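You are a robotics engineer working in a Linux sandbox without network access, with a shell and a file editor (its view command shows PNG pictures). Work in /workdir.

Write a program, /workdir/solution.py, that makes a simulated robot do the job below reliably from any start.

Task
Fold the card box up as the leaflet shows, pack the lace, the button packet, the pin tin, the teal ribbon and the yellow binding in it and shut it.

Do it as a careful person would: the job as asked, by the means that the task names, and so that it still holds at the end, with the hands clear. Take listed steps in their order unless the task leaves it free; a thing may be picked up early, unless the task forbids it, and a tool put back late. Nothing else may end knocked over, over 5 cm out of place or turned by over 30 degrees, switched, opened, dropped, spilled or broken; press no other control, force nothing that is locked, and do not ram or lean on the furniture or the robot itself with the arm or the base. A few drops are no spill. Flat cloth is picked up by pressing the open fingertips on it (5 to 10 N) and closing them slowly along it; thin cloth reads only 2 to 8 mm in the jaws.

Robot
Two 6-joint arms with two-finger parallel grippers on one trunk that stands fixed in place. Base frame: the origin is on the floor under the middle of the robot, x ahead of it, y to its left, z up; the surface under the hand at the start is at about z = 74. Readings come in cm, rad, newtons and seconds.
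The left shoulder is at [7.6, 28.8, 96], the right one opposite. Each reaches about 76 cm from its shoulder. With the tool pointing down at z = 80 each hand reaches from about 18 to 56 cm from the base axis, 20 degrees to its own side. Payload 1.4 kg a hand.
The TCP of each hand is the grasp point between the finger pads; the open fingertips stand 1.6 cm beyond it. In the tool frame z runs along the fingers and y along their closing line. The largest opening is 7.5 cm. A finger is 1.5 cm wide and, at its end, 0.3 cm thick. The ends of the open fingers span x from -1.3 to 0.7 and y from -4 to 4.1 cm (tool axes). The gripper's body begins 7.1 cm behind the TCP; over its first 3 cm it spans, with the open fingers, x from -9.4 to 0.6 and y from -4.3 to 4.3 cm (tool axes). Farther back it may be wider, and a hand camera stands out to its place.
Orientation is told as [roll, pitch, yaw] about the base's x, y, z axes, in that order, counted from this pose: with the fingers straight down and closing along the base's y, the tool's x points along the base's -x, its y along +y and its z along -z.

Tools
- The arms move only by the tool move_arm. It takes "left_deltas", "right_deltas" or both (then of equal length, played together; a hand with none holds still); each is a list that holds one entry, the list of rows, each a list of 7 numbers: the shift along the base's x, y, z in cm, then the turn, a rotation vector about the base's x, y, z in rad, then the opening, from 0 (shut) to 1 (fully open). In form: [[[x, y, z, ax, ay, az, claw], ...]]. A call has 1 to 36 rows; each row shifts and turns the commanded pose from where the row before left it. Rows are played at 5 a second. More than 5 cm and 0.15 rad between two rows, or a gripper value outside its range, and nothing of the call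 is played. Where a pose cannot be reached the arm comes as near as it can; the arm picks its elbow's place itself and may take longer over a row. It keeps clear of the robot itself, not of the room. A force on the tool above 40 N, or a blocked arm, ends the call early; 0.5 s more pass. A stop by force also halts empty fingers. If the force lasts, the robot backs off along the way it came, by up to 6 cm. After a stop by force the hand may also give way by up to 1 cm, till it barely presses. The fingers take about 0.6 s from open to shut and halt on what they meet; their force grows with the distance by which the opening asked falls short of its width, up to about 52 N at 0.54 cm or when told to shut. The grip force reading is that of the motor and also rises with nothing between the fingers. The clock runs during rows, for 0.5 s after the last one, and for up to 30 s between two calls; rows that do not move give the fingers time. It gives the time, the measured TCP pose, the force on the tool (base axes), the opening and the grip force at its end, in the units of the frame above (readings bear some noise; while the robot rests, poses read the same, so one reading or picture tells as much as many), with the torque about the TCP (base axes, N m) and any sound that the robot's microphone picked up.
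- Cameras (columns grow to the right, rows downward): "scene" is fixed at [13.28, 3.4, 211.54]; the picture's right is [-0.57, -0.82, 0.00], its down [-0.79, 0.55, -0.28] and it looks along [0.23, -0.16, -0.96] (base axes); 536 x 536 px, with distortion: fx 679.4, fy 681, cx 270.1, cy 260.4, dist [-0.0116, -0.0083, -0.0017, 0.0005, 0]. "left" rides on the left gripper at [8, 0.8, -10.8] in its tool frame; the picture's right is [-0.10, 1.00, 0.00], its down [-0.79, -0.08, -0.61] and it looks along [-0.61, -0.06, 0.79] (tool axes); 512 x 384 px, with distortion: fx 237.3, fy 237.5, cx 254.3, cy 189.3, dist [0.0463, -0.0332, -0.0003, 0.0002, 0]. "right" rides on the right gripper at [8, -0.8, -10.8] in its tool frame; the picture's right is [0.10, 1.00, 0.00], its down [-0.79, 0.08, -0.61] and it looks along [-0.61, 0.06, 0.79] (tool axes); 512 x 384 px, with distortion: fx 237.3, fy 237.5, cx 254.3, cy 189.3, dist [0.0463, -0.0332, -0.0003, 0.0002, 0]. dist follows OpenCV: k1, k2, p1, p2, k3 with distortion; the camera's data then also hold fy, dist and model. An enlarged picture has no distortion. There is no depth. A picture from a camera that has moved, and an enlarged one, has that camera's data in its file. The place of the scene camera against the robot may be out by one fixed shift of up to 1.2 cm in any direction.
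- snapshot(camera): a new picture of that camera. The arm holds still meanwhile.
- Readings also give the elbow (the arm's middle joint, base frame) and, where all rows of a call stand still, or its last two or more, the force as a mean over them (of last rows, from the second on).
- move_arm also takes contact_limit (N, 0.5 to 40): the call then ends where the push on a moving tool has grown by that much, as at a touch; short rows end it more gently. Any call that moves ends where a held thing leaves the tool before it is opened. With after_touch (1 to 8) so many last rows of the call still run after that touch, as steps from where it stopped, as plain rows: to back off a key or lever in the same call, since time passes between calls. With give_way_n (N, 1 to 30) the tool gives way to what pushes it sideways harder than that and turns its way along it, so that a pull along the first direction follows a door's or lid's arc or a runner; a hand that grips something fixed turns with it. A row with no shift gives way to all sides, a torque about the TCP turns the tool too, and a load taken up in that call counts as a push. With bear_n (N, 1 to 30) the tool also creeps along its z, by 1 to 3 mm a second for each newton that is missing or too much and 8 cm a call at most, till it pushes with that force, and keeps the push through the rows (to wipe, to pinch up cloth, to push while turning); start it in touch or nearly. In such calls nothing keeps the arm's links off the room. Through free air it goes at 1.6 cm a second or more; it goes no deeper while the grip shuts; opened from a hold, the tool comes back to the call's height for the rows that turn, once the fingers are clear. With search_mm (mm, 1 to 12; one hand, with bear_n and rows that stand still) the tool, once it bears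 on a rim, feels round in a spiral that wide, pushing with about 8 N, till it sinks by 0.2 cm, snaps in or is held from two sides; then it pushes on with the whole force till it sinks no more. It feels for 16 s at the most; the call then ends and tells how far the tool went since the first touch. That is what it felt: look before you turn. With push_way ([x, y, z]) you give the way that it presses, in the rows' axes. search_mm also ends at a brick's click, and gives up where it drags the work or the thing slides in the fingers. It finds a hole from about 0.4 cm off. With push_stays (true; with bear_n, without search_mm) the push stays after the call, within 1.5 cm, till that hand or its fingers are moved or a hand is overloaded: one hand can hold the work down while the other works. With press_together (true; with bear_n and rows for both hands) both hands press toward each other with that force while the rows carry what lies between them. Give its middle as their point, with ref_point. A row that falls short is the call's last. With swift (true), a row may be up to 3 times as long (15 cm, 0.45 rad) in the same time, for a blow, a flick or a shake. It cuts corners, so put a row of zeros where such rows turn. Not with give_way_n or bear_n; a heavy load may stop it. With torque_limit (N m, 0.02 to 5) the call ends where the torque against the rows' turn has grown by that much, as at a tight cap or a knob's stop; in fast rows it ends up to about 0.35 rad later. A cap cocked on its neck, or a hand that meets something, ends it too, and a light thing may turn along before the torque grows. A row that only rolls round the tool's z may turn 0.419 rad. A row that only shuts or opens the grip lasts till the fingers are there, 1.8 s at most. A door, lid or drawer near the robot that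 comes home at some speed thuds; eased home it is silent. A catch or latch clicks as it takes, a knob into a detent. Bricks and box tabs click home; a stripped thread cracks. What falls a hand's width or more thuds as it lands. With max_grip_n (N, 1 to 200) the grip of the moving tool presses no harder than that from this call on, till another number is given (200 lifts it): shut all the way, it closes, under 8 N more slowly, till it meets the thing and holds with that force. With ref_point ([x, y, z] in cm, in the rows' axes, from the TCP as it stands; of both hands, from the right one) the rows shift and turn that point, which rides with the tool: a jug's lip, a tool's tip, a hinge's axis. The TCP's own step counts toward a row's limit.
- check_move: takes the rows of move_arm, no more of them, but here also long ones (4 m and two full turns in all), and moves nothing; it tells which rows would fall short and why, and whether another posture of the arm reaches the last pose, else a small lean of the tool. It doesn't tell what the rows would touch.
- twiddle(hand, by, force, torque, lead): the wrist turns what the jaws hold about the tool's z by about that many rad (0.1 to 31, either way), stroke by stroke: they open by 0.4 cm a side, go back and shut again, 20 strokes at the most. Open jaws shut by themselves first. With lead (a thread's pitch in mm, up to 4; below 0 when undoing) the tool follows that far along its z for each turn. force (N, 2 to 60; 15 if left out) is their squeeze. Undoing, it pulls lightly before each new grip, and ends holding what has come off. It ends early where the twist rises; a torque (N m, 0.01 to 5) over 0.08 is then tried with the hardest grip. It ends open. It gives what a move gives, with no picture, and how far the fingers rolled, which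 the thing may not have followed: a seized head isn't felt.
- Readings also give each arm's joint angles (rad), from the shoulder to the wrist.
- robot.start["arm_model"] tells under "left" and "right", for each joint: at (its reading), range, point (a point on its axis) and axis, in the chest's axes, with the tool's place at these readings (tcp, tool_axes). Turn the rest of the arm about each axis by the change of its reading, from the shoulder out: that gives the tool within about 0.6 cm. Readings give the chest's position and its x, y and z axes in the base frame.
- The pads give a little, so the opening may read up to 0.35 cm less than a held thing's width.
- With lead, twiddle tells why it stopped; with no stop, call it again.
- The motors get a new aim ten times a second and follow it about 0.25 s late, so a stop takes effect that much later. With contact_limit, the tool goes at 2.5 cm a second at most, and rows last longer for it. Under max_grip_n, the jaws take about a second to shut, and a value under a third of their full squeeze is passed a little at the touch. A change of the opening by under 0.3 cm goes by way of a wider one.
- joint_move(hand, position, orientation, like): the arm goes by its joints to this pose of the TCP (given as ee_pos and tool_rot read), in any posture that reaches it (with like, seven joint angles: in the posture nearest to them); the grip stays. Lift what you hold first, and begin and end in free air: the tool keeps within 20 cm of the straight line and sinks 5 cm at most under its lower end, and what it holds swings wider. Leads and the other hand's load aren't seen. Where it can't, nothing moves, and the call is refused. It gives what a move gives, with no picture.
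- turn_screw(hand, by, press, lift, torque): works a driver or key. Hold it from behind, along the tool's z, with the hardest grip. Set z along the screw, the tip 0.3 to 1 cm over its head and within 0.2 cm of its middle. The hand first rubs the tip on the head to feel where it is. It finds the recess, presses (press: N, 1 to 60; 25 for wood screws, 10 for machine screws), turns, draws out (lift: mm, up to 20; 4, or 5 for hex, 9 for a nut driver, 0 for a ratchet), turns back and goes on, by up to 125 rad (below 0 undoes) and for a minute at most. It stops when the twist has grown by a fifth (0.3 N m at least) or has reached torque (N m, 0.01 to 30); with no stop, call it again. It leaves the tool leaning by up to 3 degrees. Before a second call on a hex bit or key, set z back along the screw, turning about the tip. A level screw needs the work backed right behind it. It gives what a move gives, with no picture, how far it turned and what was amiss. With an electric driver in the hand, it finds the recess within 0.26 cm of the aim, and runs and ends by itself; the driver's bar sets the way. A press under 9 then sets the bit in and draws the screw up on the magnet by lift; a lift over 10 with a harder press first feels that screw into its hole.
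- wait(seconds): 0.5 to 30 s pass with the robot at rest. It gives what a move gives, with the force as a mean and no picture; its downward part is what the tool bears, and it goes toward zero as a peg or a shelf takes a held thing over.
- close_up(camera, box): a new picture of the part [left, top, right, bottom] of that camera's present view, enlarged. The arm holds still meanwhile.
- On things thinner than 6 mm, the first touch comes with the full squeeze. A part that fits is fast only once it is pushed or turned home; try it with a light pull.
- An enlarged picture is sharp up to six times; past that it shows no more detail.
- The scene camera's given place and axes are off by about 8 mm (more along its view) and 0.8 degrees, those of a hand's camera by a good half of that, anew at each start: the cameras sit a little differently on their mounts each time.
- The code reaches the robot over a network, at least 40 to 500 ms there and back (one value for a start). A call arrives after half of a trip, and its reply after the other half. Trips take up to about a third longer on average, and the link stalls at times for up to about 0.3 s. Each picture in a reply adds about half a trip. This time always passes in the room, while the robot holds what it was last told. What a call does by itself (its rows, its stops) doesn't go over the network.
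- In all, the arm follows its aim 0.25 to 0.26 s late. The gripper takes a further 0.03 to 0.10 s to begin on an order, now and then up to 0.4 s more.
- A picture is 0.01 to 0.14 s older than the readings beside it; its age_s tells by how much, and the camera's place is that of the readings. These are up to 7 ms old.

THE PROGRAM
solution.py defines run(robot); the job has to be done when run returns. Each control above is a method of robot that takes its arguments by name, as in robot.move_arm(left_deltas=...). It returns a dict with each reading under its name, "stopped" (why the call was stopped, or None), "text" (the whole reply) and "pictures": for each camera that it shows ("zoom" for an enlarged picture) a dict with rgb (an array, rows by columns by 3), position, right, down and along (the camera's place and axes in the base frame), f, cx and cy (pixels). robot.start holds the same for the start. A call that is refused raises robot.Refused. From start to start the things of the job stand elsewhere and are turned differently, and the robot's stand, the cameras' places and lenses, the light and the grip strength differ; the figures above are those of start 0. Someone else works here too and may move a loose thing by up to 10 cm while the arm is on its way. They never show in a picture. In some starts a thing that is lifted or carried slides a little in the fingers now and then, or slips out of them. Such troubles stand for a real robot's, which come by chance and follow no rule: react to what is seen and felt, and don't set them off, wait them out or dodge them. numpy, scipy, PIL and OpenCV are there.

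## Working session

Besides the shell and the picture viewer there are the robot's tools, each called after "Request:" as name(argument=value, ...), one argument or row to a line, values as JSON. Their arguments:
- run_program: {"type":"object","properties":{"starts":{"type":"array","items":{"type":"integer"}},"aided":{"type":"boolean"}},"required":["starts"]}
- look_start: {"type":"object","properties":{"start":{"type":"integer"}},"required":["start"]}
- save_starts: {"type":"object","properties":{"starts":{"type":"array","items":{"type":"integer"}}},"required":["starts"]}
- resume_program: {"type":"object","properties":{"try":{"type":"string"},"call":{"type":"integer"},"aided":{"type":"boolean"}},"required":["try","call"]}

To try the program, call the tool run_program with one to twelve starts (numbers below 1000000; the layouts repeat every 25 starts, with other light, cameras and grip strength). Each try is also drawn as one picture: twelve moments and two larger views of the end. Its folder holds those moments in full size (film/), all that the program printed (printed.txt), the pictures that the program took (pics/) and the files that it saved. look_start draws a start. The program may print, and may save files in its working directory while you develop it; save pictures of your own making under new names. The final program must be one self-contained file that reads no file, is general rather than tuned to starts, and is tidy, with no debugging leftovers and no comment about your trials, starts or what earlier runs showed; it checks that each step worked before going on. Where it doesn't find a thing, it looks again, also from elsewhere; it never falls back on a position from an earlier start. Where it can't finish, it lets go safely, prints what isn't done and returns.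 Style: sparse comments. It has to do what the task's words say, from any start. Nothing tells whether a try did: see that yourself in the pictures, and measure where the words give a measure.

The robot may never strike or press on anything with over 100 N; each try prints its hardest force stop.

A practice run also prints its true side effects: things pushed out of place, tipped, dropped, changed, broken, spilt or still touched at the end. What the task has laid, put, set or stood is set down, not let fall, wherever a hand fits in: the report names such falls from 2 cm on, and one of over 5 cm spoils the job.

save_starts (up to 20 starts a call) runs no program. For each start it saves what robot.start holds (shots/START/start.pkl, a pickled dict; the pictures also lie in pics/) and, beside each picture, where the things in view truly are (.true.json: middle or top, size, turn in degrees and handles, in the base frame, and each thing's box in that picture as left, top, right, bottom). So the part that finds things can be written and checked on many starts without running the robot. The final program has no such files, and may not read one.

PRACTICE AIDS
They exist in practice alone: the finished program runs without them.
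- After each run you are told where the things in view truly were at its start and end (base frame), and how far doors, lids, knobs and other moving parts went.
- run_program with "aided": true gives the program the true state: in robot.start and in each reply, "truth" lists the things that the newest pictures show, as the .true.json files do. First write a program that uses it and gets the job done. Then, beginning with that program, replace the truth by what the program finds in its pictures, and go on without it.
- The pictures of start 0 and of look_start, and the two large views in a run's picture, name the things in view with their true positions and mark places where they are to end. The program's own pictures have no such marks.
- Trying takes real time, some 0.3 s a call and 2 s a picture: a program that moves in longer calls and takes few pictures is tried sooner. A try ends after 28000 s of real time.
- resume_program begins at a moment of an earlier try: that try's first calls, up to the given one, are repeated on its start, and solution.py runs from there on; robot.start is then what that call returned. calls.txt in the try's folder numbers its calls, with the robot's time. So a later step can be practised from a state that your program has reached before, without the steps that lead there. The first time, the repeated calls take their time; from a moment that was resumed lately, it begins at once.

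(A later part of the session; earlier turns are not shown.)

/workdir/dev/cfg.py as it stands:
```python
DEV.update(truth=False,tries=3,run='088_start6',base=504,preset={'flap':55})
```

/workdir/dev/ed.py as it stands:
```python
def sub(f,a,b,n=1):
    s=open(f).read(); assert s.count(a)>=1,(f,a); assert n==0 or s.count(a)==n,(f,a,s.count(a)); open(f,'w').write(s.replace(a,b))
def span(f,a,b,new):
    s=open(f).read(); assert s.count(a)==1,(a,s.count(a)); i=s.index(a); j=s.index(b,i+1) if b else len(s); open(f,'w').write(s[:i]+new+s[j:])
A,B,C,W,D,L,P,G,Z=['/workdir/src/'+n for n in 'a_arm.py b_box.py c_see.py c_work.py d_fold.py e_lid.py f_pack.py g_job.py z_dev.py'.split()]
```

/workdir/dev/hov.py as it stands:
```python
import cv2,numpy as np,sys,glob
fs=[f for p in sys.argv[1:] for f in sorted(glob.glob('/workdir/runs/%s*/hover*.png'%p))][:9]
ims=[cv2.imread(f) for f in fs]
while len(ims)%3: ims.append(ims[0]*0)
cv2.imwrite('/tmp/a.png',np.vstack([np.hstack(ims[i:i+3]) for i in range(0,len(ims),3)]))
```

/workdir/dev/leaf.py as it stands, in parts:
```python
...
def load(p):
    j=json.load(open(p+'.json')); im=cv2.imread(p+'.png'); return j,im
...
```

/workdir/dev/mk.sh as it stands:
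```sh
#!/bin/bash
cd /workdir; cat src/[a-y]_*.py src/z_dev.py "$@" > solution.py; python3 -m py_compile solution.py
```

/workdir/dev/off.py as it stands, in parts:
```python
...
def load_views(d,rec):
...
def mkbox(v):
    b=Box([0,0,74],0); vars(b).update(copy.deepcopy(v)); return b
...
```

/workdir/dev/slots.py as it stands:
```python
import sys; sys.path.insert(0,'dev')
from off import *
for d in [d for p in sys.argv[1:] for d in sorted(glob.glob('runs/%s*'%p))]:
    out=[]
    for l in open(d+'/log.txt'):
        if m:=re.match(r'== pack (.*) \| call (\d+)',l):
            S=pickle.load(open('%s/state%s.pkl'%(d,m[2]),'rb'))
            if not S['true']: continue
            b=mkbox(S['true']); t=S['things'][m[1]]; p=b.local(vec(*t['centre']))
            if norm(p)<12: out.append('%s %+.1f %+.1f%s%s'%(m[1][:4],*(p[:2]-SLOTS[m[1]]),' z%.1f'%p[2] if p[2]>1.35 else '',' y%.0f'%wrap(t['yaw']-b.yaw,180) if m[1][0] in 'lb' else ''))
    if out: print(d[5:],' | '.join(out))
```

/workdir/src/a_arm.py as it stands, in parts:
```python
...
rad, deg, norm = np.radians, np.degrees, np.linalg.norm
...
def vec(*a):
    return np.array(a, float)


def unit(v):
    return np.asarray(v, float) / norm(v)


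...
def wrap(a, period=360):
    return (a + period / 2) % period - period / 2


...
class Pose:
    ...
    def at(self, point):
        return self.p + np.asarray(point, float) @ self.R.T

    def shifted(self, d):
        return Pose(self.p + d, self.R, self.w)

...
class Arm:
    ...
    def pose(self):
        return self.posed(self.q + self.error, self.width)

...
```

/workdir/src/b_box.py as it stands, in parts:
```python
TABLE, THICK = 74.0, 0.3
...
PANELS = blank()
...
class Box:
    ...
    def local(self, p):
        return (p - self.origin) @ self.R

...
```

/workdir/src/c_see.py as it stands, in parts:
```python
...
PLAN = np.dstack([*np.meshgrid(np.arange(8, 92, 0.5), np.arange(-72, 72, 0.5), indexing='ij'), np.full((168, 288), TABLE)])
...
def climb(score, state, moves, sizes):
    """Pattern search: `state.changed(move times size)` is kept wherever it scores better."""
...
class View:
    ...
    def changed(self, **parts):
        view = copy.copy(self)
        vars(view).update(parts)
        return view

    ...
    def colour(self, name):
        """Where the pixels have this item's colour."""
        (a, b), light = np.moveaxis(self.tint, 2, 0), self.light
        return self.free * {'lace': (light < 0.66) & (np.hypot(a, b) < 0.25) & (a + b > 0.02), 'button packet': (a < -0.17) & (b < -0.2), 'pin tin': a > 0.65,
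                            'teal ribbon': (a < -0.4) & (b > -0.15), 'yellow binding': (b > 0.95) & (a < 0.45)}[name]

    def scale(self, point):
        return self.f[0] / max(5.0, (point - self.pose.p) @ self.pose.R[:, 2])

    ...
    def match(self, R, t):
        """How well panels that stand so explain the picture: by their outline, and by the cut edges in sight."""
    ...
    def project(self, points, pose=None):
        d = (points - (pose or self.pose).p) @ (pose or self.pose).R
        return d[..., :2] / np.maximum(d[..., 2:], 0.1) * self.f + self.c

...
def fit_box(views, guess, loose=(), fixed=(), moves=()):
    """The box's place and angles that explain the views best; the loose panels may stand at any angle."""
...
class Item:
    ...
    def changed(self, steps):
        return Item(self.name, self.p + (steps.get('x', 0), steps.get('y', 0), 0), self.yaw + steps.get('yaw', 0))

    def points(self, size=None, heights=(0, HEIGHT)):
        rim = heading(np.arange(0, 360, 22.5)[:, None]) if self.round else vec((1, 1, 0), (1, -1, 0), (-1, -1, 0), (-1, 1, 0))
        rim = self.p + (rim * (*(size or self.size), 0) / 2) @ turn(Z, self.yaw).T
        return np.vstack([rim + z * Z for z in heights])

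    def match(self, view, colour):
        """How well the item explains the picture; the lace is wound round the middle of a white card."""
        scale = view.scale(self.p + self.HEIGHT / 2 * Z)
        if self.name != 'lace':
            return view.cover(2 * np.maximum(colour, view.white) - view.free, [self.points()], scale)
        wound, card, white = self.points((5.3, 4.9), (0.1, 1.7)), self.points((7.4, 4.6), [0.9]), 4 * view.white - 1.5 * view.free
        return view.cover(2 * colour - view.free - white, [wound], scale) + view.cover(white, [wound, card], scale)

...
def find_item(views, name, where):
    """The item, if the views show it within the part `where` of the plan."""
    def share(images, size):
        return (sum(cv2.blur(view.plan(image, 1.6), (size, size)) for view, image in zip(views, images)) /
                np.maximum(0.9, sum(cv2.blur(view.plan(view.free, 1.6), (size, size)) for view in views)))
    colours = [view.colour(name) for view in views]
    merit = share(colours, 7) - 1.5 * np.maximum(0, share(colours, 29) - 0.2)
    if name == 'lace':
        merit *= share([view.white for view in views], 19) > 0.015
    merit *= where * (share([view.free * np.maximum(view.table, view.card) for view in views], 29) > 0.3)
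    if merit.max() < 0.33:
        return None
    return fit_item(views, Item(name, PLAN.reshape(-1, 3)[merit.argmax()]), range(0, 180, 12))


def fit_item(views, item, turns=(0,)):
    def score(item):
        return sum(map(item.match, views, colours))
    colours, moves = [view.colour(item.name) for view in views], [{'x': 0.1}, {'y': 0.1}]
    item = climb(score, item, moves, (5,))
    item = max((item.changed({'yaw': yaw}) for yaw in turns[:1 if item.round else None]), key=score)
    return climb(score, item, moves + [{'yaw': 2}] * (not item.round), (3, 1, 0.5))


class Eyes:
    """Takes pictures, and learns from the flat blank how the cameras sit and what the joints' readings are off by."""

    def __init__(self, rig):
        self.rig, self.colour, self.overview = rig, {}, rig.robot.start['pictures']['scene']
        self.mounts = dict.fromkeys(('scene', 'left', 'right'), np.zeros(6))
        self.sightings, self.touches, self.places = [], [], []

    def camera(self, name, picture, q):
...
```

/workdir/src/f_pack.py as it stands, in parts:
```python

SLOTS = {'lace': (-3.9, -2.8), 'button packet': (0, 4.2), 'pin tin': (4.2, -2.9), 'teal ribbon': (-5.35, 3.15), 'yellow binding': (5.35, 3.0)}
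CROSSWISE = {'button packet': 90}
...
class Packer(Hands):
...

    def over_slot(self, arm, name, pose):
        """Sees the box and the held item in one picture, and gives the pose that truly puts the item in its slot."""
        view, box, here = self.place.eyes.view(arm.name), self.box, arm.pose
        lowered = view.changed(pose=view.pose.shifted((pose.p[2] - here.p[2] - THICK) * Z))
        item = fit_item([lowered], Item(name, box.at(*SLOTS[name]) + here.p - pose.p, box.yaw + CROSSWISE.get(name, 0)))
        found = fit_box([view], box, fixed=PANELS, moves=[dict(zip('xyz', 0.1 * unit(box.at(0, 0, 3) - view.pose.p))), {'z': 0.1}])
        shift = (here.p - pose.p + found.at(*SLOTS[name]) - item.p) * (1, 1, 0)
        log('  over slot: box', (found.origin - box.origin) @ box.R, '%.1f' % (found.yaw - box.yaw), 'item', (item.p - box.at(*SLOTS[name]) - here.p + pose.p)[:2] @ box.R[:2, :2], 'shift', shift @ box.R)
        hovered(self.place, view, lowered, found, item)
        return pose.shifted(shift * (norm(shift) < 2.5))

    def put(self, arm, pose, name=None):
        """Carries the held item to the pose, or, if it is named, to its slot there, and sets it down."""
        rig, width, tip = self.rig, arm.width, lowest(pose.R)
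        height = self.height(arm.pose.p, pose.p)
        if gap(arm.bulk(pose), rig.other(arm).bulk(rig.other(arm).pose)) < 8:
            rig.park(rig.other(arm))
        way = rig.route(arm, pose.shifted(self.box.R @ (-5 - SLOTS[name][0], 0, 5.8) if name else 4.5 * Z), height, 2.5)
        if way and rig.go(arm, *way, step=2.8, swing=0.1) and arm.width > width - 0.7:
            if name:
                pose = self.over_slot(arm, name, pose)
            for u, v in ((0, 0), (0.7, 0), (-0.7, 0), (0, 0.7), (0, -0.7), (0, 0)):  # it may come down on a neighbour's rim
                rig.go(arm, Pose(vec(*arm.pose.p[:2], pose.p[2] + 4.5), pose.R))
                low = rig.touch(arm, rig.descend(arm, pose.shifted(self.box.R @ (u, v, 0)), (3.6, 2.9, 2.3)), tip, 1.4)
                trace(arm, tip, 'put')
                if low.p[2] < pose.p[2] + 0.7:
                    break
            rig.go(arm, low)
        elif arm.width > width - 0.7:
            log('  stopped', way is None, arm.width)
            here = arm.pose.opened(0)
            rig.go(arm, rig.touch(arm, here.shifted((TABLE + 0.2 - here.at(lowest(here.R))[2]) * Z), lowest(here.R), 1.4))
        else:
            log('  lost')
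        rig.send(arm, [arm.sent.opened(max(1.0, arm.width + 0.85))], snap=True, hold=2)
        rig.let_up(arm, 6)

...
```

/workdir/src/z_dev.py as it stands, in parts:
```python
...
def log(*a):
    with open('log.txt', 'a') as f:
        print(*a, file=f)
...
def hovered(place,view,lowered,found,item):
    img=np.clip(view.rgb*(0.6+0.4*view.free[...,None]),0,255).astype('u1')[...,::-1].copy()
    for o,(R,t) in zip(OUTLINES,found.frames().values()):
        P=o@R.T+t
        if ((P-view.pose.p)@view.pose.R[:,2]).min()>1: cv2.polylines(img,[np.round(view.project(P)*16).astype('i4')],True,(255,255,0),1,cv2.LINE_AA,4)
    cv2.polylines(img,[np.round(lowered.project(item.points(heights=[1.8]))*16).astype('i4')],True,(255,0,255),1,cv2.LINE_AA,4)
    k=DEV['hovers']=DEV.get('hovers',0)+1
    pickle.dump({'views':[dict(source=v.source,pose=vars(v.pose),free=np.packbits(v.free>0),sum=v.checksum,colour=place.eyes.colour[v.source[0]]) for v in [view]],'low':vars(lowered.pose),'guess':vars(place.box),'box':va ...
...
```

```bash
cd /workdir; grep -v "^  \. " runs/096_start6/log.txt | cut -c1-130 | head -80; python3 dev/slots.py 096; python3 dev/hov.py 096
```

```text
   look1 mis 0.02 off [0.05 0.35] 0.7 
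== resumed | call 509 t1184 cpu2 (38.6 -9.3 10) nW89 fW89? nF90 fF90 nB90 fB91? F90 I179 B35? nw85 fw85? fl56
   seen lace [0.26 0.41] 0
low l tip [19.96 41.6  -0.1 ] F [ 0.49  0.49 -2.49] w7.49 lag0.02 0.7 (38.6 -9.3 10) nW89? fW89? nF90 fF90? nB90? fB91 F90 I179 B3
  picked lace 4.97 of 5.0, level -0.10
  over slot: box [ 0.27 -0.28  0.15] 0.1 item [ 1.03 -0.19] shift [-0.76 -0.09  0.  ]
put l tip [-4.39 -2.23  0.78] F [ 0.39 -0.51 -1.9 ] w4.97 lag0.02 0.6 (38.5 -9.4 10) nW89 fW89 nF90 fF90 nB90 fB91? F90 I179 B34 n
   look2 mis 0.02 off [0.1 0.4] 0.5 
== pack lace | call 543 t1251 cpu4 (38.5 -9.4 10) nW89 fW89? nF90 fF90? nB90? fB91? F90 I179 B34? nw85 fw85 fl56
   seen button packet [0.81 0.5 ] -90
   seen button packet [0.81 0.5 ] -90
low l tip [41.31 36.79  1.53] F [-0.41  0.06 -1.64] w6.45 lag0.03 2.2 (38.5 -9.4 10) nW89 fW89 nF90 fF90 nB90 fB91 F90 I179 B34? n
   look3 mis 0.01 off [0.15 0.05] 0.4 
== pack button packet | call 560 t1283 cpu5 (38.5 -9.4 10) nW89 fW89? nF90 fF90 nB90? fB91? F90 I179 B34? nw85 fw85? fl56
   seen button packet [0.4  0.26] -71
   seen button packet [ 0.53 -0.43] 88
   seen button packet [-0.09  0.4 ] 0
   look4 mis 0.02 off [0.13 0.05] 0.2 
== pack button packet | call 579 t1322 cpu7 (38.5 -9.4 10) nW89 fW89? nF90 fF90 nB90? fB91? F90 I179 B34? nw85 fw85? fl56
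   seen button packet [ 0.4  -0.37] -90
   seen button packet [-0.2   0.55] 0
   seen button packet [-0.16  0.49] 0
low l tip [39.59 36.29 -0.13] F [ 0.59 -0.21 -1.11] w7.52 lag0.01 0.7 (38.5 -9.4 10) nW89? fW89? nF90 fF90 nB90? fB91? F90 I179 B3
  picked button packet 5.43 of 5.5, level -0.13
put l tip [23.21 38.04 -0.21] F [-0.25 -0.22 -0.37] w5.43 lag0.01 0.5 (38.5 -9.4 10) nW89? fW89? nF90 fF90? nB90? fB91 F90 I179? B
   look5 mis 0.02 off [0.18 0.05] 0.4 
== pack button packet | call 619 t1393 cpu9 (38.5 -9.4 10) nW89 fW89? nF90 fF90 nB90? fB91? F90 I179 B34? nw85 fw85? fl56
   seen button packet [ 0.37 -0.28] 84
   seen button packet [-0.12  0.36] 0
   seen button packet [-0.12  0.41] 1
low l tip [22.79 38.14 -0.22] F [ 0.33 -0.46 -1.84] w7.51 lag0.01 0.6 (38.5 -9.4 10) nW89? fW89? nF90 fF90? nB90? fB91 F90 I179 B3
  picked button packet 5.39 of 5.5, level -0.22
  over slot: box [ 0.28 -0.2  -0.14] 0.1 item [ 0.09 -0.07] shift [ 0.18 -0.13  0.  ]
put l tip [-0.16  4.01  0.42] F [ 0.04 -0.75 -2.51] w5.39 lag0.02 0.7 (38.5 -9.4 10) nW89 fW89 nF90 fF90? nB90 fB91 F90 I179 B34 n
   look6 mis 0.02 off [0.18 0.05] 0.4 
== pack button packet | call 659 t1471 cpu11 (38.5 -9.4 10) nW89 fW89? nF90 fF90 nB90? fB91? F90 I179 B34? nw85 fw85? fl56
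   seen pin tin [-0.01  0.3 ] 
low r tip [  2.45 -27.49  -0.13] F [ 1.82 -0.65 -4.64] w7.20 lag0.04 0.9 (38.5 -9.4 10) nW89 fW89 nF90 fF90 nB90? fB91 F90 I179 B3
  picked pin tin 4.61 of 4.8, level -0.13
  over slot: box [-0.04  0.36 -0.05] -0.1 item [-0.24  0.09] shift [0.19 0.26 0.  ]
put r tip [ 4.17 -2.56  0.46] F [ 1.95 -0.19 -4.61] w4.61 lag0.03 1.0 (38.5 -9.4 10) nW89 fW89 nF90 fF90 nB90? fB91 F90 I179 B34 n
   look7 mis 0.02 off [0.18 0.05] 0.4 
== pack pin tin | call 694 t1535 cpu12 (38.5 -9.4 10) nW89 fW89? nF90 fF90 nB90? fB91? F90 I179 B34? nw85 fw85? fl56
   seen teal ribbon [ 0.34 -0.07] 
low r tip [ 17.58 -36.    -0.03] F [ 2.77 -1.14 -3.81] w7.51 lag0.06 0.9 (38.5 -9.4 10) nW89? fW89? nF90? fF90 nB90 fB91? F90 I179
  picked teal ribbon 4.88 of 5.0, level -0.03
  over slot: box [0.1  0.39 0.  ] -0.3 item [0.5  0.21] shift [-0.38  0.2   0.  ]
put r tip [-5.62  3.44  0.45] F [ 5.21  0.17 -9.94] w4.88 lag0.03 1.0 (38.6 -9.3 10) nW89 fW89 nF90 fF90? nB90 fB91 F90 I179 B34 n
   look8 mis 0.04 off [0.13 0.25] 1.3 
== pack teal ribbon | call 724 t1587 cpu13 (38.4 -9.2 8) nW89 fW89? nF90 fF90 nB83? fB91? F90 I179 B34? nw85 fw85? fl56
   seen yellow binding [ 0.13 -0.66] 
low r tip [ 24.04 -26.5   -0.08] F [ 2.25 -0.67 -2.92] w7.47 lag0.06 0.8 (38.4 -9.2 8) nW89? fW89 nF90? fF90 nB83 fB91? F90 I179 B
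  picked yellow binding 4.91 of 5.0, level -0.08
  over slot: box [0.03 0.2  0.  ] -0.8 item [0.39 0.24] shift [-0.32 -0.11  0.  ]
put r tip [5.51 3.42 0.4 ] F [ 2.2   0.1  -4.11] w4.91 lag0.02 0.7 (38.4 -9.2 8) nW89 fW89 nF90? fF90 nB83 fB91 F90 I179 B34 nw85?
   look9 mis 0.03 off [0.13 0.25] 1.2 
== pack yellow binding | call 754 t1640 cpu14 (38.4 -9.2 8) nW89 fW89? nF90 fF90 nB83? fB91? F90 I179 B34? nw85 fw85? fl56
shut -1 -10 1 10
pushed l tip [0.37 3.06 7.98] F [-0.36 -1.31 -3.07] w7.23 lag0.05 1.4 (38.4 -9.4 8) B90 L59 nw85? fw85? fl55
off r tip [-0.55 -7.14  8.9 ] F [-0.08 -1.03  3.5 ] w3.42 lag0.03 0.8 (38.6 -9.1 9) B87 L88 nw87? fw87? fl90
flush r tip [-0.38 -3.31  5.35] F [ 0.73 -0.19 -1.63] w0.01 lag0.02 0.5 (38.6 -9.1 9) B87 L91 nw87? fw87? fl88
flush r tip [-0.37 -3.34  5.13] F [ 0.73 -0.12 -1.8 ] w0.01 lag0.02 0.5 (38.6 -9.1 9) B87 L92 nw87? fw87? fl88
flush r tip [-0.37 -3.34  5.13] F [ 0.73 -0.12 -1.8 ] w0.01 lag0.02 0.5 (38.6 -9.1 9) B87 L92 nw87? fw87? fl88
   look10 mis 0.00 off [0.15 0.15] 0.0 fl+26
== shut lid | call 787 t1710 cpu17 (38.6 -9.1 9) nW89 fW89? nF90 fF90 nB90? fB90? F90 I179 B87? L92 nw88 fw88? fl88
DONE
096_start6 lace -1.2 +0.6 y-1 | butt +0.2 -0.2 y89 | pin  -0.4 +0.1 | teal -0.5 +0.3 | yell -0.3 +0.2
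```

View /tmp/a.png

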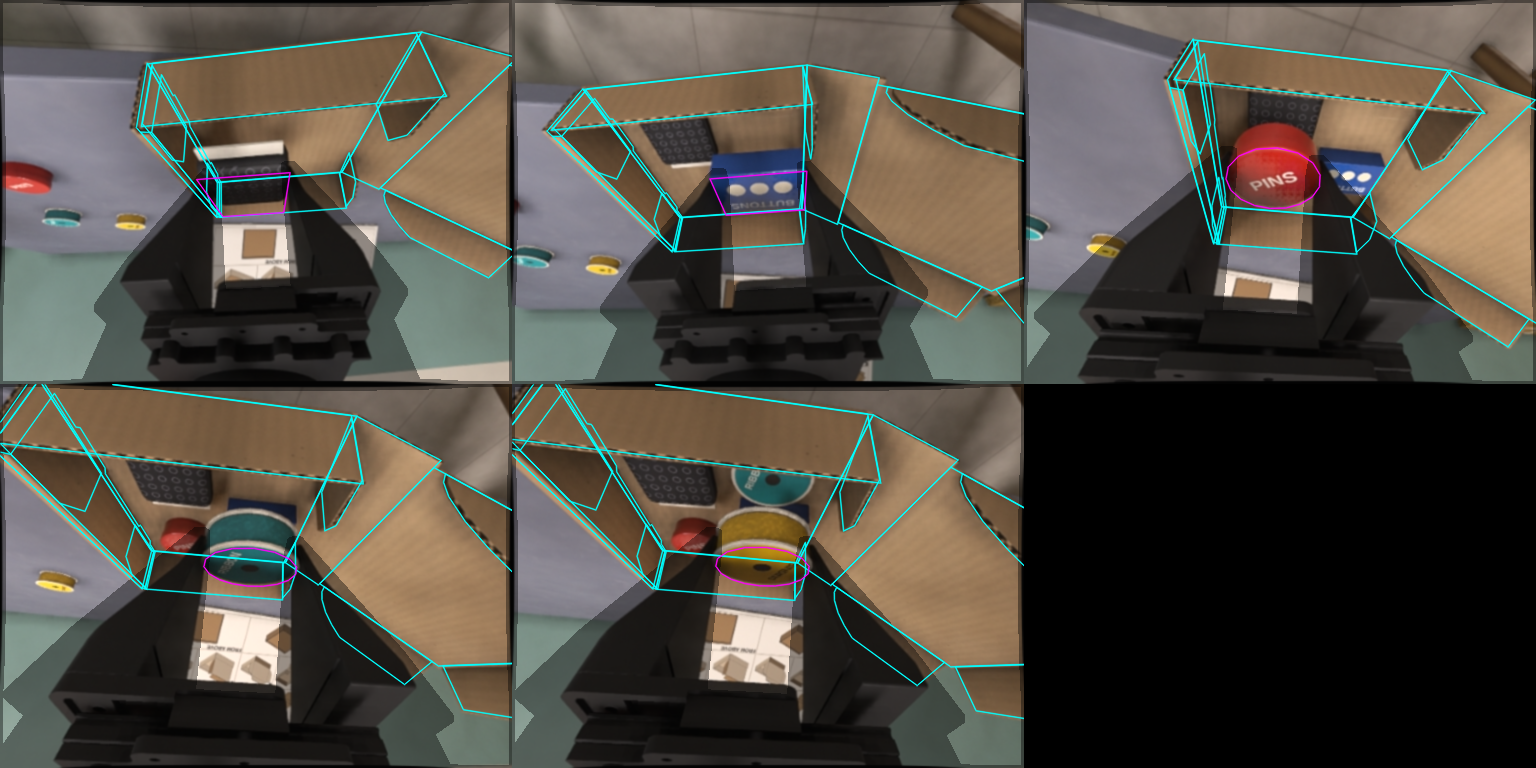

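```bash
cd /workdir; cat > dev/vs.py <<'E'
import sys; sys.path.insert(0,'dev')
from off import *
out=[]
for a in sys.argv[1:]:
    run,k=a.split(':'); d=glob.glob('runs/%s*'%run)[0]; rec=pickle.load(open('%s/sight%s.pkl'%(d,k),'rb')); v=load_views(d,rec)[0]
    g=rec['guess']; it=find_item([v],g['name'],norm(PLAN-g['p'],axis=2)<14); t=rec['things'][g['name']]
    img=np.clip(v.rgb,0,255).astype('u1')[...,::-1].copy(); m=np.dstack([v.colour(g['name'])*255,v.white*255,v.free*60]).astype('u1')
    c=np.round(v.project(it.p+Z if it else g['p'])).astype(int); M=np.float32([[2.5,0,160-2.5*c[0]],[0,2.5,120-2.5*c[1]]])
    ims=[cv2.warpAffine(x,M,(320,240)) for x in (img,m)]
    if it:
        for x in ims: cv2.polylines(x,[np.round((v.project(it.points(heights=[1.8]))-c)*2.5+(160,120)).astype('i4')],True,(255,0,255),1,cv2.LINE_AA)
        print(a,it.p[:2]-t['centre'][:2],wrap(it.yaw-t['yaw'],180),v.pose.p-it.p)
    out.append(np.vstack(ims))
while len(out)%5: out.append(out[0]*0)
cv2.imwrite('/tmp/a.png',np.vstack([np.hstack(out[i:i+5]) for i in range(0,len(out),5)]))
E
python3 dev/vs.py 096:{2,4,5,6,7,8,9,10,11,12}
```

```text
096:2 [0.4  1.35] -90.0 [-15.67   0.17  10.22]
096:4 [0.2 0.6] -71.0 [-15.06   1.2    9.84]
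096:5 [ 0.45 -0.05] 88.0 [-14.75  -2.72  10.05]
096:6 [-0.3   0.65] 0.0 [-14.07   1.04   9.82]
096:7 [ 0.4 -0.1] -90.0 [-15.37   0.34   9.91]
096:8 [-0.35  0.7 ] 0.0 [-14.05   0.51   9.88]
096:9 [-0.3   0.65] 0.0 [-15.03   1.28   9.26]
096:10 [ 0.3  -0.05] 84.0 [-12.5    0.73  17.11]
096:11 [-0.3  0.5] 0.0 [ -1.69 -12.05  17.25]
096:12 [-0.3   0.55] 1.0 [-11.94   1.15  16.89]
```

View /tmp/a.png

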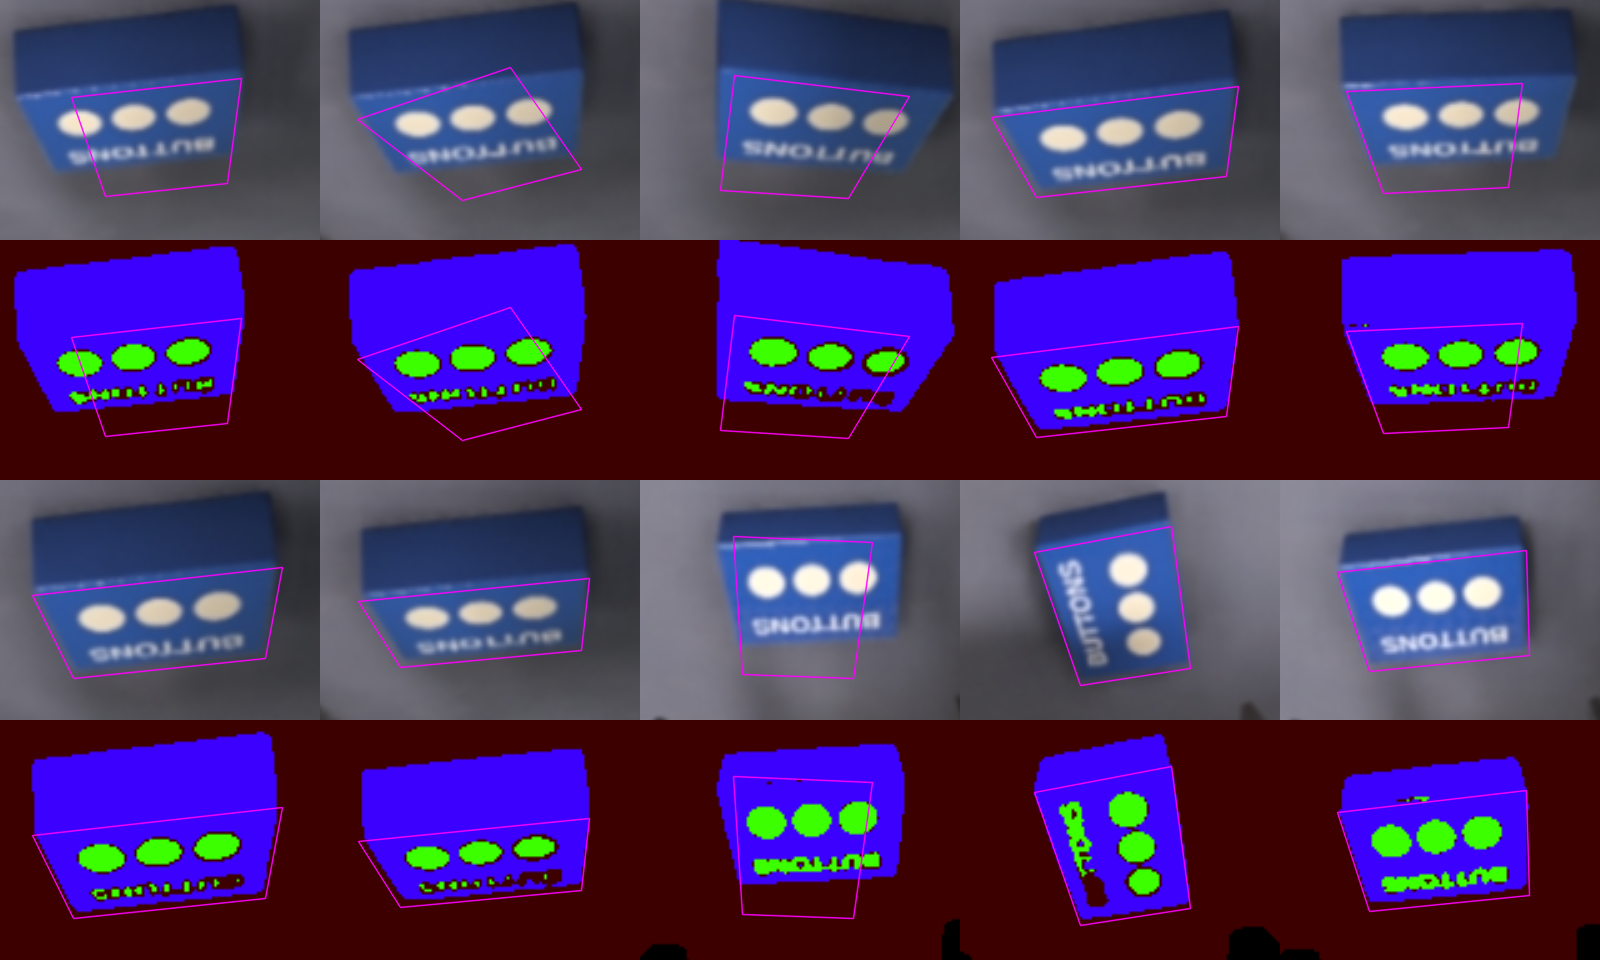

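```bash
cd /workdir; python3 - <<'E'
import sys; sys.path.insert(0,'dev')
from ed import *
span(C,"def fit_item(","class Eyes",'''def fit_item(views, item, turns=(0,)):
    def score(item):
        return sum(map(item.match, views, colours, scales))
    colours, scales, moves = [view.colour(item.name) for view in views], [view.scale(item.p + Z) for view in views], [{'x': 0.1}, {'y': 0.1}]
    item = climb(score, item, moves, (5,))
    item = max((climb(score, item.changed({'yaw': yaw}), moves, (4, 2)) for yaw in turns[:1 if item.round else None]), key=score)
    return climb(score, item, moves + [{'yaw': 2}] * (not item.round), (3, 1, 0.5))


''')
sub(C,"""        scale = view.scale(self.p + self.HEIGHT / 2 * Z)
""","")
sub(C,"def match(self, view, colour):","def match(self, view, colour, scale):")
sub(C,"range(0, 180, 12))","range(0, 180, 15))")
span(P,"    def over_slot(","    def put(",'''    def over_slot(self, arm, name, pose):
        """Sees the box and the held item in one picture, and gives the pose that truly puts the item in its slot."""
        view, box, here, slot = self.place.eyes.view(arm.name), self.box, arm.pose, self.box.at(*SLOTS[name])
        lowered = view.changed(pose=view.pose.shifted(pose.p - here.p - THICK * Z))
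        item = fit_item([lowered], Item(name, slot, box.yaw + CROSSWISE.get(name, 0)))
        found = fit_box([view], box, fixed=PANELS, moves=[dict(zip('xyz', 0.1 * unit(box.at(0, 0, 3) - view.pose.p))), {'z': 0.1}])
        slip = box.local(item.p)[0] - SLOTS[name][0]
        shift = (found.at(SLOTS[name][0] - slip + np.clip(slip, -0.7, 0.7), SLOTS[name][1]) - slot) * (1, 1, 0)
        log('  over slot: box', (found.origin - box.origin) @ box.R, '%.1f slip %.2f' % (found.yaw - box.yaw, slip), 'shift', shift @ box.R)
        hovered(self.place, view, lowered, found, item)
        return pose.shifted(shift * (norm(shift) < 2.5))

''')
sub(P,"'lace': (-3.9, -2.8)","'lace': (-3.7, -2.9)")
E
cat dev/evs.py; time python3 dev/evs.py 2>&1 | tail -30
```

```text
import pickle,numpy as np,sys
v,r0=pickle.load(open('/tmp/ev0.pkl','rb')); r=r0+pickle.load(open('/tmp/ev1.pkl','rb'))[1]
G={'wall':lambda n:'wall' in n,'ear':lambda n:'ear' in n,'front':lambda n:n in('front','inner'),'BL':lambda n:n in('back','lid'),'wing':lambda n:'wing' in n,'flap':lambda n:n=='flap'}
for i,var in enumerate(v):
    print(var,'t %.1f'%np.mean([x[1][i][2] for x in r]))
    print('   ',' | '.join('%s med %.1f p90 %.1f >15: %d/%d'%(g,np.median(e),np.percentile(e,90),(e>15).sum(),len(e)) for g,fn in G.items() if len(e:=np.abs([d for x in r for n,d in x[1][i][0].items() if fn(n)]))))
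    if len(sys.argv)>1: print('   ',[(x[0][5:-4],n,round(d)) for x in r for n,d in x[1][i][0].items() if abs(d)>int(sys.argv[1])])
{'step': 0} t 0.5
    wall med 1.1 p90 4.5 >15: 0/31 | ear med 1.3 p90 5.0 >15: 3/149 | front med 1.5 p90 12.1 >15: 1/9 | BL med 3.0 p90 9.7 >15: 0/24 | wing med 3.3 p90 4.8 >15: 0/39 | flap med 1.5 p90 15.3 >15: 2/17
{'step': 0.4} t 0.5
    wall med 1.2 p90 2.7 >15: 0/31 | ear med 1.3 p90 3.8 >15: 1/149 | front med 1.4 p90 12.7 >15: 1/9 | BL med 2.8 p90 8.1 >15: 0/24 | wing med 3.0 p90 4.7 >15: 0/39 | flap med 1.5 p90 19.2 >15: 3/17
{'step': 0.8, 'dark': 0.3} t 0.5
    wall med 1.8 p90 2.7 >15: 0/31 | ear med 1.5 p90 3.9 >15: 4/149 | front med 2.2 p90 3.9 >15: 0/9 | BL med 3.0 p90 8.0 >15: 0/24 | wing med 3.3 p90 5.7 >15: 0/39 | flap med 1.5 p90 17.2 >15: 2/17
real	0m0.092s
user	0m0.147s
sys	0m0.008s
```

```bash
cd /workdir; cat > dev/evi.py <<'E'
import sys; sys.path.insert(0,'dev')
from off import *
E=collections.defaultdict(list)
for f in [f for p in sys.argv[1:] for f in sorted(glob.glob('runs/%s*/sight*.pkl'%p))]:
    d=os.path.dirname(f); rec=pickle.load(open(f,'rb')); g=rec['guess']
    if not rec['true'] or g['name'] not in rec['things']: continue
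    try: v=load_views(d,rec)[0]
    except KeyError: continue
    it=find_item([v],g['name'],norm(PLAN-g['p'],axis=2)<14); t=rec['things'][g['name']]
    if it is None: print(f,g['name'],'none'); continue
    e=np.r_[mkbox(rec['box']).local(it.p)[:2]-mkbox(rec['true']).local(vec(*t['centre']))[:2],0 if it.round else wrap(it.yaw-t['yaw'],180)]
    E[g['name']].append(e)
    if abs(e[2])>8 or norm(e[:2])>1.6: print(f,g['name'],e)
for n,e in E.items(): print(n,len(e),np.median(np.abs(e),0),np.percentile(np.abs(e),90,axis=0))
E
time python3 dev/evi.py 088 094 095 096 2>&1 | tail -30; cat dev/evl.py | head -30
```

```text
runs/088_start12/sight2.pkl lace [ 9.5   4.41 -3.  ]
teal ribbon 12 [0.29 0.16 0.  ] [0.43 0.4  0.  ]
yellow binding 20 [0.51 0.31 0.  ] [1.3  0.63 0.  ]
lace 20 [0.34 0.27 1.  ] [0.91 0.53 3.1 ]
pin tin 16 [0.26 0.13 0.  ] [0.55 0.62 0.  ]
button packet 30 [0.17 0.31 0.  ] [0.53 0.6  2.1 ]
import sys; sys.path.insert(0,'dev')
from off import *
cv2.setNumThreads(1)
part=int(sys.argv[1])
files=[f for p in sys.argv[2].split(',') for f in sorted(glob.glob('runs/%s/look*.pkl'%p))][part::2]
for f in files:
    rec=pickle.load(open(f,'rb')); g=mkbox(rec['guess']); t=mkbox(rec['true'])
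    if not set(rec['loose'])&set(LID_FLAPS) or g.angle['lid']>60 or t.angle['back']>80: continue
    name=rec['loose'][0]; views=load_views(os.path.dirname(f),rec)
    g.angle.update(LOCKED,lid=1,back=36)
    if name!='flap': g.angle['flap']=0
    b=fit_box(views,g,[name],[*LOCKED,'lid',*(n for n in LID_FLAPS if n!=name)])
    print(f[5:],name,'%.0f (true %.0f) B%.0f (%.0f %.0f) mis %.2f'%(b.angle[name],t.angle[name],b.angle['back'],t.angle['back'],t.angle['lid'],misfit(views,b)))
real	0m20.830s
user	0m17.937s
sys	0m0.849s
```

```bash
cd /workdir; sed -n 216,440p src/d_fold.py; cat dev/sum.sh
```

```text
class Tray(Hands):
    """Folds up the side walls, their ears and the double front wall."""

    def find_level(self, arm, c, pose, tip, height):
        """Brings the finger down on the table beside the panel, and sets the crease's height by it."""
        start = pose.shifted(1.3 * c.out)
        self.rig.travel(arm, start.shifted(2 * Z), TABLE + height)
        c.point = c.point + Z * (self.rig.touch(arm, start, tip).at(tip)[2] - start.at(tip)[2] + 0.08)
        trace(arm, tip, 'touch')

    def lever(self, arm, c, moment, to, under=0.0, push=8.0):
        """Presses the outer pad on the edge and takes it up till the crease gives; False if the edge slips off."""
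        rig, (edge, tip, _) = self.rig, c.on_edge(0, under=under)
        if under:
            rig.travel(arm, edge.shifted(1.3 * c.out + 3 * Z), TABLE + 3)
            rig.go(arm, edge.shifted(1.3 * c.out), step=1.0)
        else:
            self.find_level(arm, c, edge, tip, 3)
            edge = c.on_edge(0)[0]
        forces = ((0, 0), (push, 0)) if under else ((0, 4), (push, 4), (push + 1, 3), (push + 1, 2), (push, 1.2))
        rig.send(arm, [arm.pushing(edge, tip, -f * c.out - down * Z) for f, down in forces], step=0.8, swing=0.05, hold=1)
        trace(arm, tip, 'slide')
        found = (arm.pose.at(tip) - edge.at(tip)) @ c.out
        held = abs(found) < 2.2
        if held:
            c.point = c.point + found * c.out
        for angles in np.linspace(0, to, 12).reshape(4, 3):
            if held:
                rig.send(arm, [arm.pushing(*c.on_edge(a, push, moment * min(1, a / 15), under)) for a in angles], step=1.0, swing=0.06)
                trace(arm, tip, 'up')
                held = norm(arm.pose.at(tip) - c.on_edge(angles[-1], under=under)[0].at(tip)) < 2.5
        return held

    def bend(self, arm, c, start, to, under=0.0, press=0.0):
        """Gets the outer pad under the panel's edge, pushes it over to the angle, and lets it back gently."""
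        rig, (first, tip, _) = self.rig, c.arc(0, under)
        if under:
            rig.travel(arm, first.shifted(1.3 * c.out + 3 * Z), TABLE + 3)
            rig.go(arm, first.shifted(1.3 * c.out), step=1.0)
        else:
            self.find_level(arm, c, first, tip, 3)
        first = c.arc(0, under)[0]
        if start < 18:
            rig.send(arm, [arm.pushing(first, tip, -f * c.out - (0 if under else 2) * Z) for f in (1, 34 / c.reach)], step=0.8, swing=0.05, hold=1)
            trace(arm, tip, 'slide')
            found = (arm.pose.at(tip) - first.at(tip)) @ c.out + 0.25
            if c.reach < 5 and abs(found) < 1.5:
                c.point = c.point + (max(found, -0.3) if start > 11 else found) * c.out
            rig.send(arm, [arm.pushing(*c.arc(a, under)) for a in (10, 14, 18, 22, 26, 30, 35)], step=1.0, swing=0.06)
        else:
            rig.send(arm, [arm.order(first), arm.order(c.arc(25, under)[0]), arm.pushing(*c.arc(42, under))], step=1.0, swing=0.06)
        trace(arm, tip, 'lifted')
        if not rig.follow(arm, [c.arc(a, under) for a in (42, 50, 60, 72, 87, 103, 120) if a < to - 3] + [c.arc(to)] * 2):
            return rig.let_up(arm, 2)
        if press:
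            off = arm.pose.p - c.arc(to)[0].p
            for f in np.linspace(8, press, 4):
                pose, tip, force = c.pressed(135 + 1.3 * (f - 6), f)
                rig.bear(arm, pose.shifted(off), tip, force)
                trace(arm, tip, 'press')
        rig.go(arm, *[c.arc(a)[0] for a in np.linspace(to - 5, 0.7 * to - 30, 5)], step=1.2)
        rig.let_up(arm, 4)

    def loosen_far_wall(self, under):
        box = self.box
        arm, plan, hold = self.plan_fold('far wall', -23.1, 0, (-4, 0, 4), self.pins([box.at(10.8, v, THICK) for v in (-4, 0, 4)]),
                                         lambda c: [c.on_edge(0, -2), c.on_edge(0, 8), c.on_edge(16, 8, 40), c.on_edge(32, 8, 40)])
        c = Crease(box, 'far wall', *plan)
        self.set_up(arm, c.on_edge(0)[0], hold, brace=4 * c.out)
        held = self.lever(arm, c, 40, 32, under)
        if held:
            self.rig.send(arm, [arm.pushing(*c.on_edge(*step, under)) for step in ((19, 8, 20), (5, 5, 0), (4, -2, 0))], step=1.5, swing=0.08)
        self.rig.let_up(arm, 2)
        self.rig.let_up(self.rig.other(arm), 7)
        return held

    def fold_side(self, name, under=0.0, to=135, press=20):
        box, s = self.box, -1 if name.startswith('near') else 1
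        pivot = max(self.place.edge, box.at(-12, 0)[0]) if s > 0 else box.at(9.15, 0)[0]
        pins = self.pins([box.at(s * u, v, THICK) for u in (-6, -4, -2, 0) for v in (-5, 0, 5)], HOLD_FORCE,
                         lambda spot: min(4.5, abs(spot[0] - pivot)), [box.changed({name: a - box.angle[name]}) for a in (60, 90, 120, 155)])
        arm, plan, hold = self.plan_fold(name, 4.8, 14, (-5, 0, 5), pins, lambda c: [
            (c.arc(0)[0].shifted(1.3 * c.out), Z, 0 * Z), *(c.arc(a) for a in (10, 50, 90, to)), c.pressed(155, press)])
        c = Crease(box, name, *plan)
        self.set_up(arm, c.arc(0)[0], hold, brace=3 * c.out)
        self.bend(arm, c, box.angle[name], to, under, press)

    def ear_pose(self, name, a, arm, skew, lean, stretch):
        """A finger's straight edge, low behind the ear at the angle a, and how far its upper part stands before its end.
        Pushed high up, the ear would lean the wall in and dig into the card below."""
        hinge, out, normal = self.box.crease(name)
        normal = heading(bearing(normal))
        n, home, w = normal * cos(a) - out * sin(a), bearing(arm.foot - hinge), 5.0 * (skew != 0)
        middle = wrap(bearing(normal - out) + skew - home)
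        R = attitude(home + np.clip(middle + wrap(bearing(n) - bearing(normal - out)), -108, 108), bearing(-n), lean)
        R = turn(np.cross(Z, heading(home)), stretch * np.interp(abs(a - 25), [12, 45], [0, 1])) @ R
        side = -np.sign(skew)
        pusher = finger_points(1, [0])[:, 1] * side >= 0
        end, rise = R @ (0, side * w / 2, 1.6), np.interp(a, [45, 80], [0, 1.4])
        low, high = (finger_points(w, [0]) @ R.T)[pusher] - end, finger_section(R, 3.4 - rise, w)[pusher] - end
        touching = np.vstack([low, high])
        weights = np.exp(touching @ n / 0.15)
        at = hinge - normal * np.interp(a, [60, 135], [0, 1.2]) + 3.8 * (out * cos(a) + normal * sin(a)) - n * THICK / 2 - weights @ touching / weights.sum()
        rise = max(rise, -0.3 - (finger_points(w, [0]) @ R.T - end)[:, 2].min())
        return Pose(vec(*at[:2], TABLE + 1.2 + rise) - end, R, w), (high @ n).max() - (low @ n).max()

    def ear_works(self, name, arms, angles):
        works, starting = [], angles[0] < 20
        for plan in itertools.product(arms, (0, -75, 75) if starting else (0,), (0, 5, 12), (0, 15)):
            poses, overhangs = zip(*[self.ear_pose(name, a, *plan) for a in angles])
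            if not starting or (max(overhangs[1:3]) < 0.1 and all(self.box.clearance(hand_points(p), [name]) > 0.35 for p in poses[1:])):
                works.append((-plan[2] / 20 - max(overhangs[1:]) - 5 * starting * max(-0.2, *overhangs[1:3]), plan[0], [(p, Z, 0 * Z) for p in poses], plan))
        return works

    def push_ear(self, name, arm, plan, start, to):
        poses, normal = [self.ear_pose(name, a, *plan)[0] for a in np.linspace(start, to, 10)], self.box.crease(name)[2]
        overhang = 4.6 * max(0, normal[2]) * (start < 20)
        self.rig.travel(arm, poses[0].shifted(-overhang * heading(bearing(normal))), TABLE + 6.5)
        self.rig.go(arm, *poses, step=1.8)
        self.rig.settle(arm, poses[-1], 1)
        trace(arm, vec(0, 0, 1.6), 'ear')
        back = [self.ear_pose(name, a, *plan)[0] for a in np.linspace(to, 0.5 * to, 4)]
        self.rig.go(arm, *back, back[-1].shifted(4 * Z), step=2.0)

    def fold_ear(self, name):
        """A back ear is folded further, since the back wall would jam under one that points outward."""
        rig, box = self.rig, self.box
        start, behind, to = box.angle[name] - 20, *((1, 158) if 'front' in name else (-1, 170))
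        pins = self.pins([box.at(u, behind * v, THICK) for u in (-4, 0, 4) for v in (4, 6)], 15)
        if start < 20:
            arm, plan, hold = self.pair(self.ear_works(name, rig.arms, (start, 13, 35, 70, 100)), pins)
            self.set_up(arm, self.ear_pose(name, start, *plan)[0], hold, 15)
            self.push_ear(name, arm, plan, start, 100)
            rig.let_up(rig.other(arm), 7)
            start = 25
        arm, plan, hold = self.pair(self.ear_works(name, rig.arms, (start, 70, 110, to)), pins)
        self.set_up(arm, self.ear_pose(name, start, *plan)[0], hold, 15)
        self.push_ear(name, arm, plan, start, to)
        rig.let_up(rig.other(arm), 7)

    def back_pins(self, force=HOLD_FORCE):
        return self.pins([self.box.at(u, v, THICK) for u in (-4, -2, 0, 2, 4) for v in (3, 5, 7)], force)

    def stand_wall(self, name):
        """Pushes a side wall upright from outside; the friction in its crease keeps it there."""
        works = []
        for arm, v, camera, lean in itertools.product(self.rig.arms, (-4.5, -2), (-1, 1), (-24, -12, 0, 12, 24)):
            c = Crease(self.box, name, 0, camera, lean, 4.8)
            c.point = c.point + self.box.R @ (0, v, 0)
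            poses = [c.pose(1, x, z, -5, 3.5) for x, z in ((-1.6 - 4.8 * max(0.25, cos(self.box.angle[name])), 3.4), (0.1, 3.4), (-0.9, 3.4), (-1.3, 7))]
            if self.box.clearance(hand_points(poses[0]), [name]) > 0.5:
                works.append((-abs(lean) / 30 - v / 5, arm, [(pose, Z, 0 * Z) for pose in poses], (c, poses)))
        arm, (c, poses), hold = self.pair(works, self.back_pins(15))
        self.set_up(arm, poses[0], hold, 15)
        self.rig.travel(arm, poses[0], TABLE + 6.5)
        self.rig.send(arm, [arm.pushing(poses[1], c.tip(1, 3.5), -3 * c.out)], step=1.0)
        trace(arm, c.tip(1, 3.5), 'stand')
        self.rig.go(arm, *poses[2:], step=2.0)

    def wall(self, name):
        box = self.box
        under = 1.0 * (min(box.at(-13.95, v)[0] for v in (-5, 5)) < self.place.edge - 0.5)
        s, opposite = (-1, 'far wall') if name == 'near wall' else (1, 'near wall')
        if box.angle[name] < 15 and not (under and s < 0):
            if box.angle[opposite] > 55:
                self.loosen(name, [(10.7 * s, v) for v in (-4, 0, 4)], [opposite])
            elif not self.loosen_far_wall(under):
                return
        self.fold_side(name, under * (s < 0))

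    def raise_front(self, name):
        box = self.box
        if box.angle[name] < 15:
            self.loosen(name, [(u, -10) for u in (-2, 0, 2)], SIDES, 36)
        arm, plan, hold = self.plan_fold(name, 10, 38, (-1.5, 1.5), self.back_pins(), lambda c: [c.arc(a) for a in (0, 30, 60, 95)])
        c = Crease(box, name, *plan)
        self.set_up(arm, c.arc(0)[0], hold, brace=2 * c.out)
        self.bend(arm, c, box.angle[name], 95)

    def roll_front(self, name):
        """Rolls the inner wall over the ears, squeezes both walls together, and presses them home."""
        rig, box, arm = self.rig, self.box, self.rig.right
        c, front = Crease(box, name, 5.0, 1, 0, 10), box.angle[name]

        def inner(x, z, w, roll, inward=0, down=0):
            return c.pose(-1, x, z, roll, w), c.tip(-1, w), -inward * c.out - down * Z
        if box.angle['inner'] < 60:
            way = [inner(*step)[0] for step in ((-8.6, 5.2, 4, -25), (-5.5, 6.6, 4, -25), (-2.5, 8.4, 4, -18), (-0.4, 9.1, 5, -10))]
            roll = [(1.3, 9.0, 6, -8, 3.8, 2.2), (2.7, 7.9, 6, -8, 2.3, 4), (3.5, 6.3, 6, -8, 0.3, 5), (3.6, 4.8, 6, -8, -0.5, 6),
                    (3.5, 3.3, 6, -4, -1, 7), (3.2, 2.4, 4.8, -2, -1, 5)]
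        else:
            way = [c.pose(1, -r * cos(a) - off * sin(a), r * sin(a) - off * cos(a), -35, OPEN)
                   for r, a, off in ((7.5, front, 1.1), (3.6, front, 1.1), (3.3, (front + 90) / 2, 0.15), (3.0, 90, 0.3))]
            roll = [(3.6, 5.6, 4.9, -35, 0, 1), (3.6, 4.3, 4.6, -28, 0, 3), (3.4, 3.2, 4.1, -15, 0, 4)]
        roll = [inner(*step) for step in (*roll, (2.6, 1.9, 3.2, 0, -1, 3), (1.8, 1.5, 2.2, 0, 0, 1))]
        _, _, hold = self.pair([(0, arm, [(way[0], Z, 0 * Z), *roll[::2]], None)], self.back_pins())
        self.set_up(arm, way[0].shifted(3 * Z), hold)
        rig.travel(arm, way[0], TABLE + 9)
        rig.go(arm, *way)
        if rig.follow(arm, roll, limit=16):
            rig.go(arm, c.pose(0, 0.35, 1.6, 0, 0), hold=4, max_grip_n=200)
            trace(arm, 1.6 * Z, 'squeeze')
            self.press_tabs(arm)
            rig.send(arm, [arm.sent.opened(2.6)], hold=2, snap=True)
        rig.let_up(arm, 7)

    def press_tabs(self, arm):
        """With the double wall in its fingers, the hand leans its body on the wall's top till the tabs click."""
        rig, clicks, tip, body = self.rig, self.rig.clicks, 1.6 * Z, vec(-9.4, 0, -6.9)
        for force in (3, 7):
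            if arm.width > 1.0:  # the tabs have caught on the floor
                rig.bear(arm, arm.pose.opened(0), tip, force * Z, hold=2)
                trace(arm, tip, 'eased')
        if arm.width < 1.4:
            rig.send(arm, [arm.sent], hold=3, max_grip_n=9)
            held = arm.pose
            leaned = [Pose.placing(tip, vec(*held.at(tip)[:2], TABLE + 1.2), turn(self.box.R @ Y, lean) @ held.R) for lean in (12, 20, 24)]
            rig.go(arm, *leaned, step=1, swing=0.06)
            for force in (6, 12, 18, 24, 30, 34):
                if rig.clicks >= clicks + 2 or not rig.bear(arm, leaned[-1], body, -force * Z):
                    break
                trace(arm, body, 'push %d' % force)
            rig.go(arm, leaned[-1], step=1.5)
        self.place.tabs += rig.clicks - clicks
#!/bin/bash
# compact view of a run: marks, notes, troubles
for d in /workdir/runs/$1*; do echo "#### $(basename $d)"; grep '^==\|NOTE\|TROUBLE\|GIVEN\|DONE\|adrift\|refused\|not seen\|lost' $d/log.txt | sed 's/ | call / @/; s/ cpu[0-9]*//; s/out of reach, approached as far as the arm can//' | cut -c1-${2:-125} | awk '/^== (found|cleared|slid)/{printf "%s; ", $2; next} {print}'; done
```

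```bash
cd /workdir; python3 - <<'E'
import sys; sys.path.insert(0,'dev')
from ed import *
sub(D,"if rig.clicks >= clicks + 2 or not","if self.place.tabs + rig.clicks - clicks >= 2 or not")
E
echo "DEV.update(truth=False,tries=3)" > dev/cfg.py; dev/mk.sh dev/cfg.py; cp -r src /tmp/src_097
```

```text
(no output)
```

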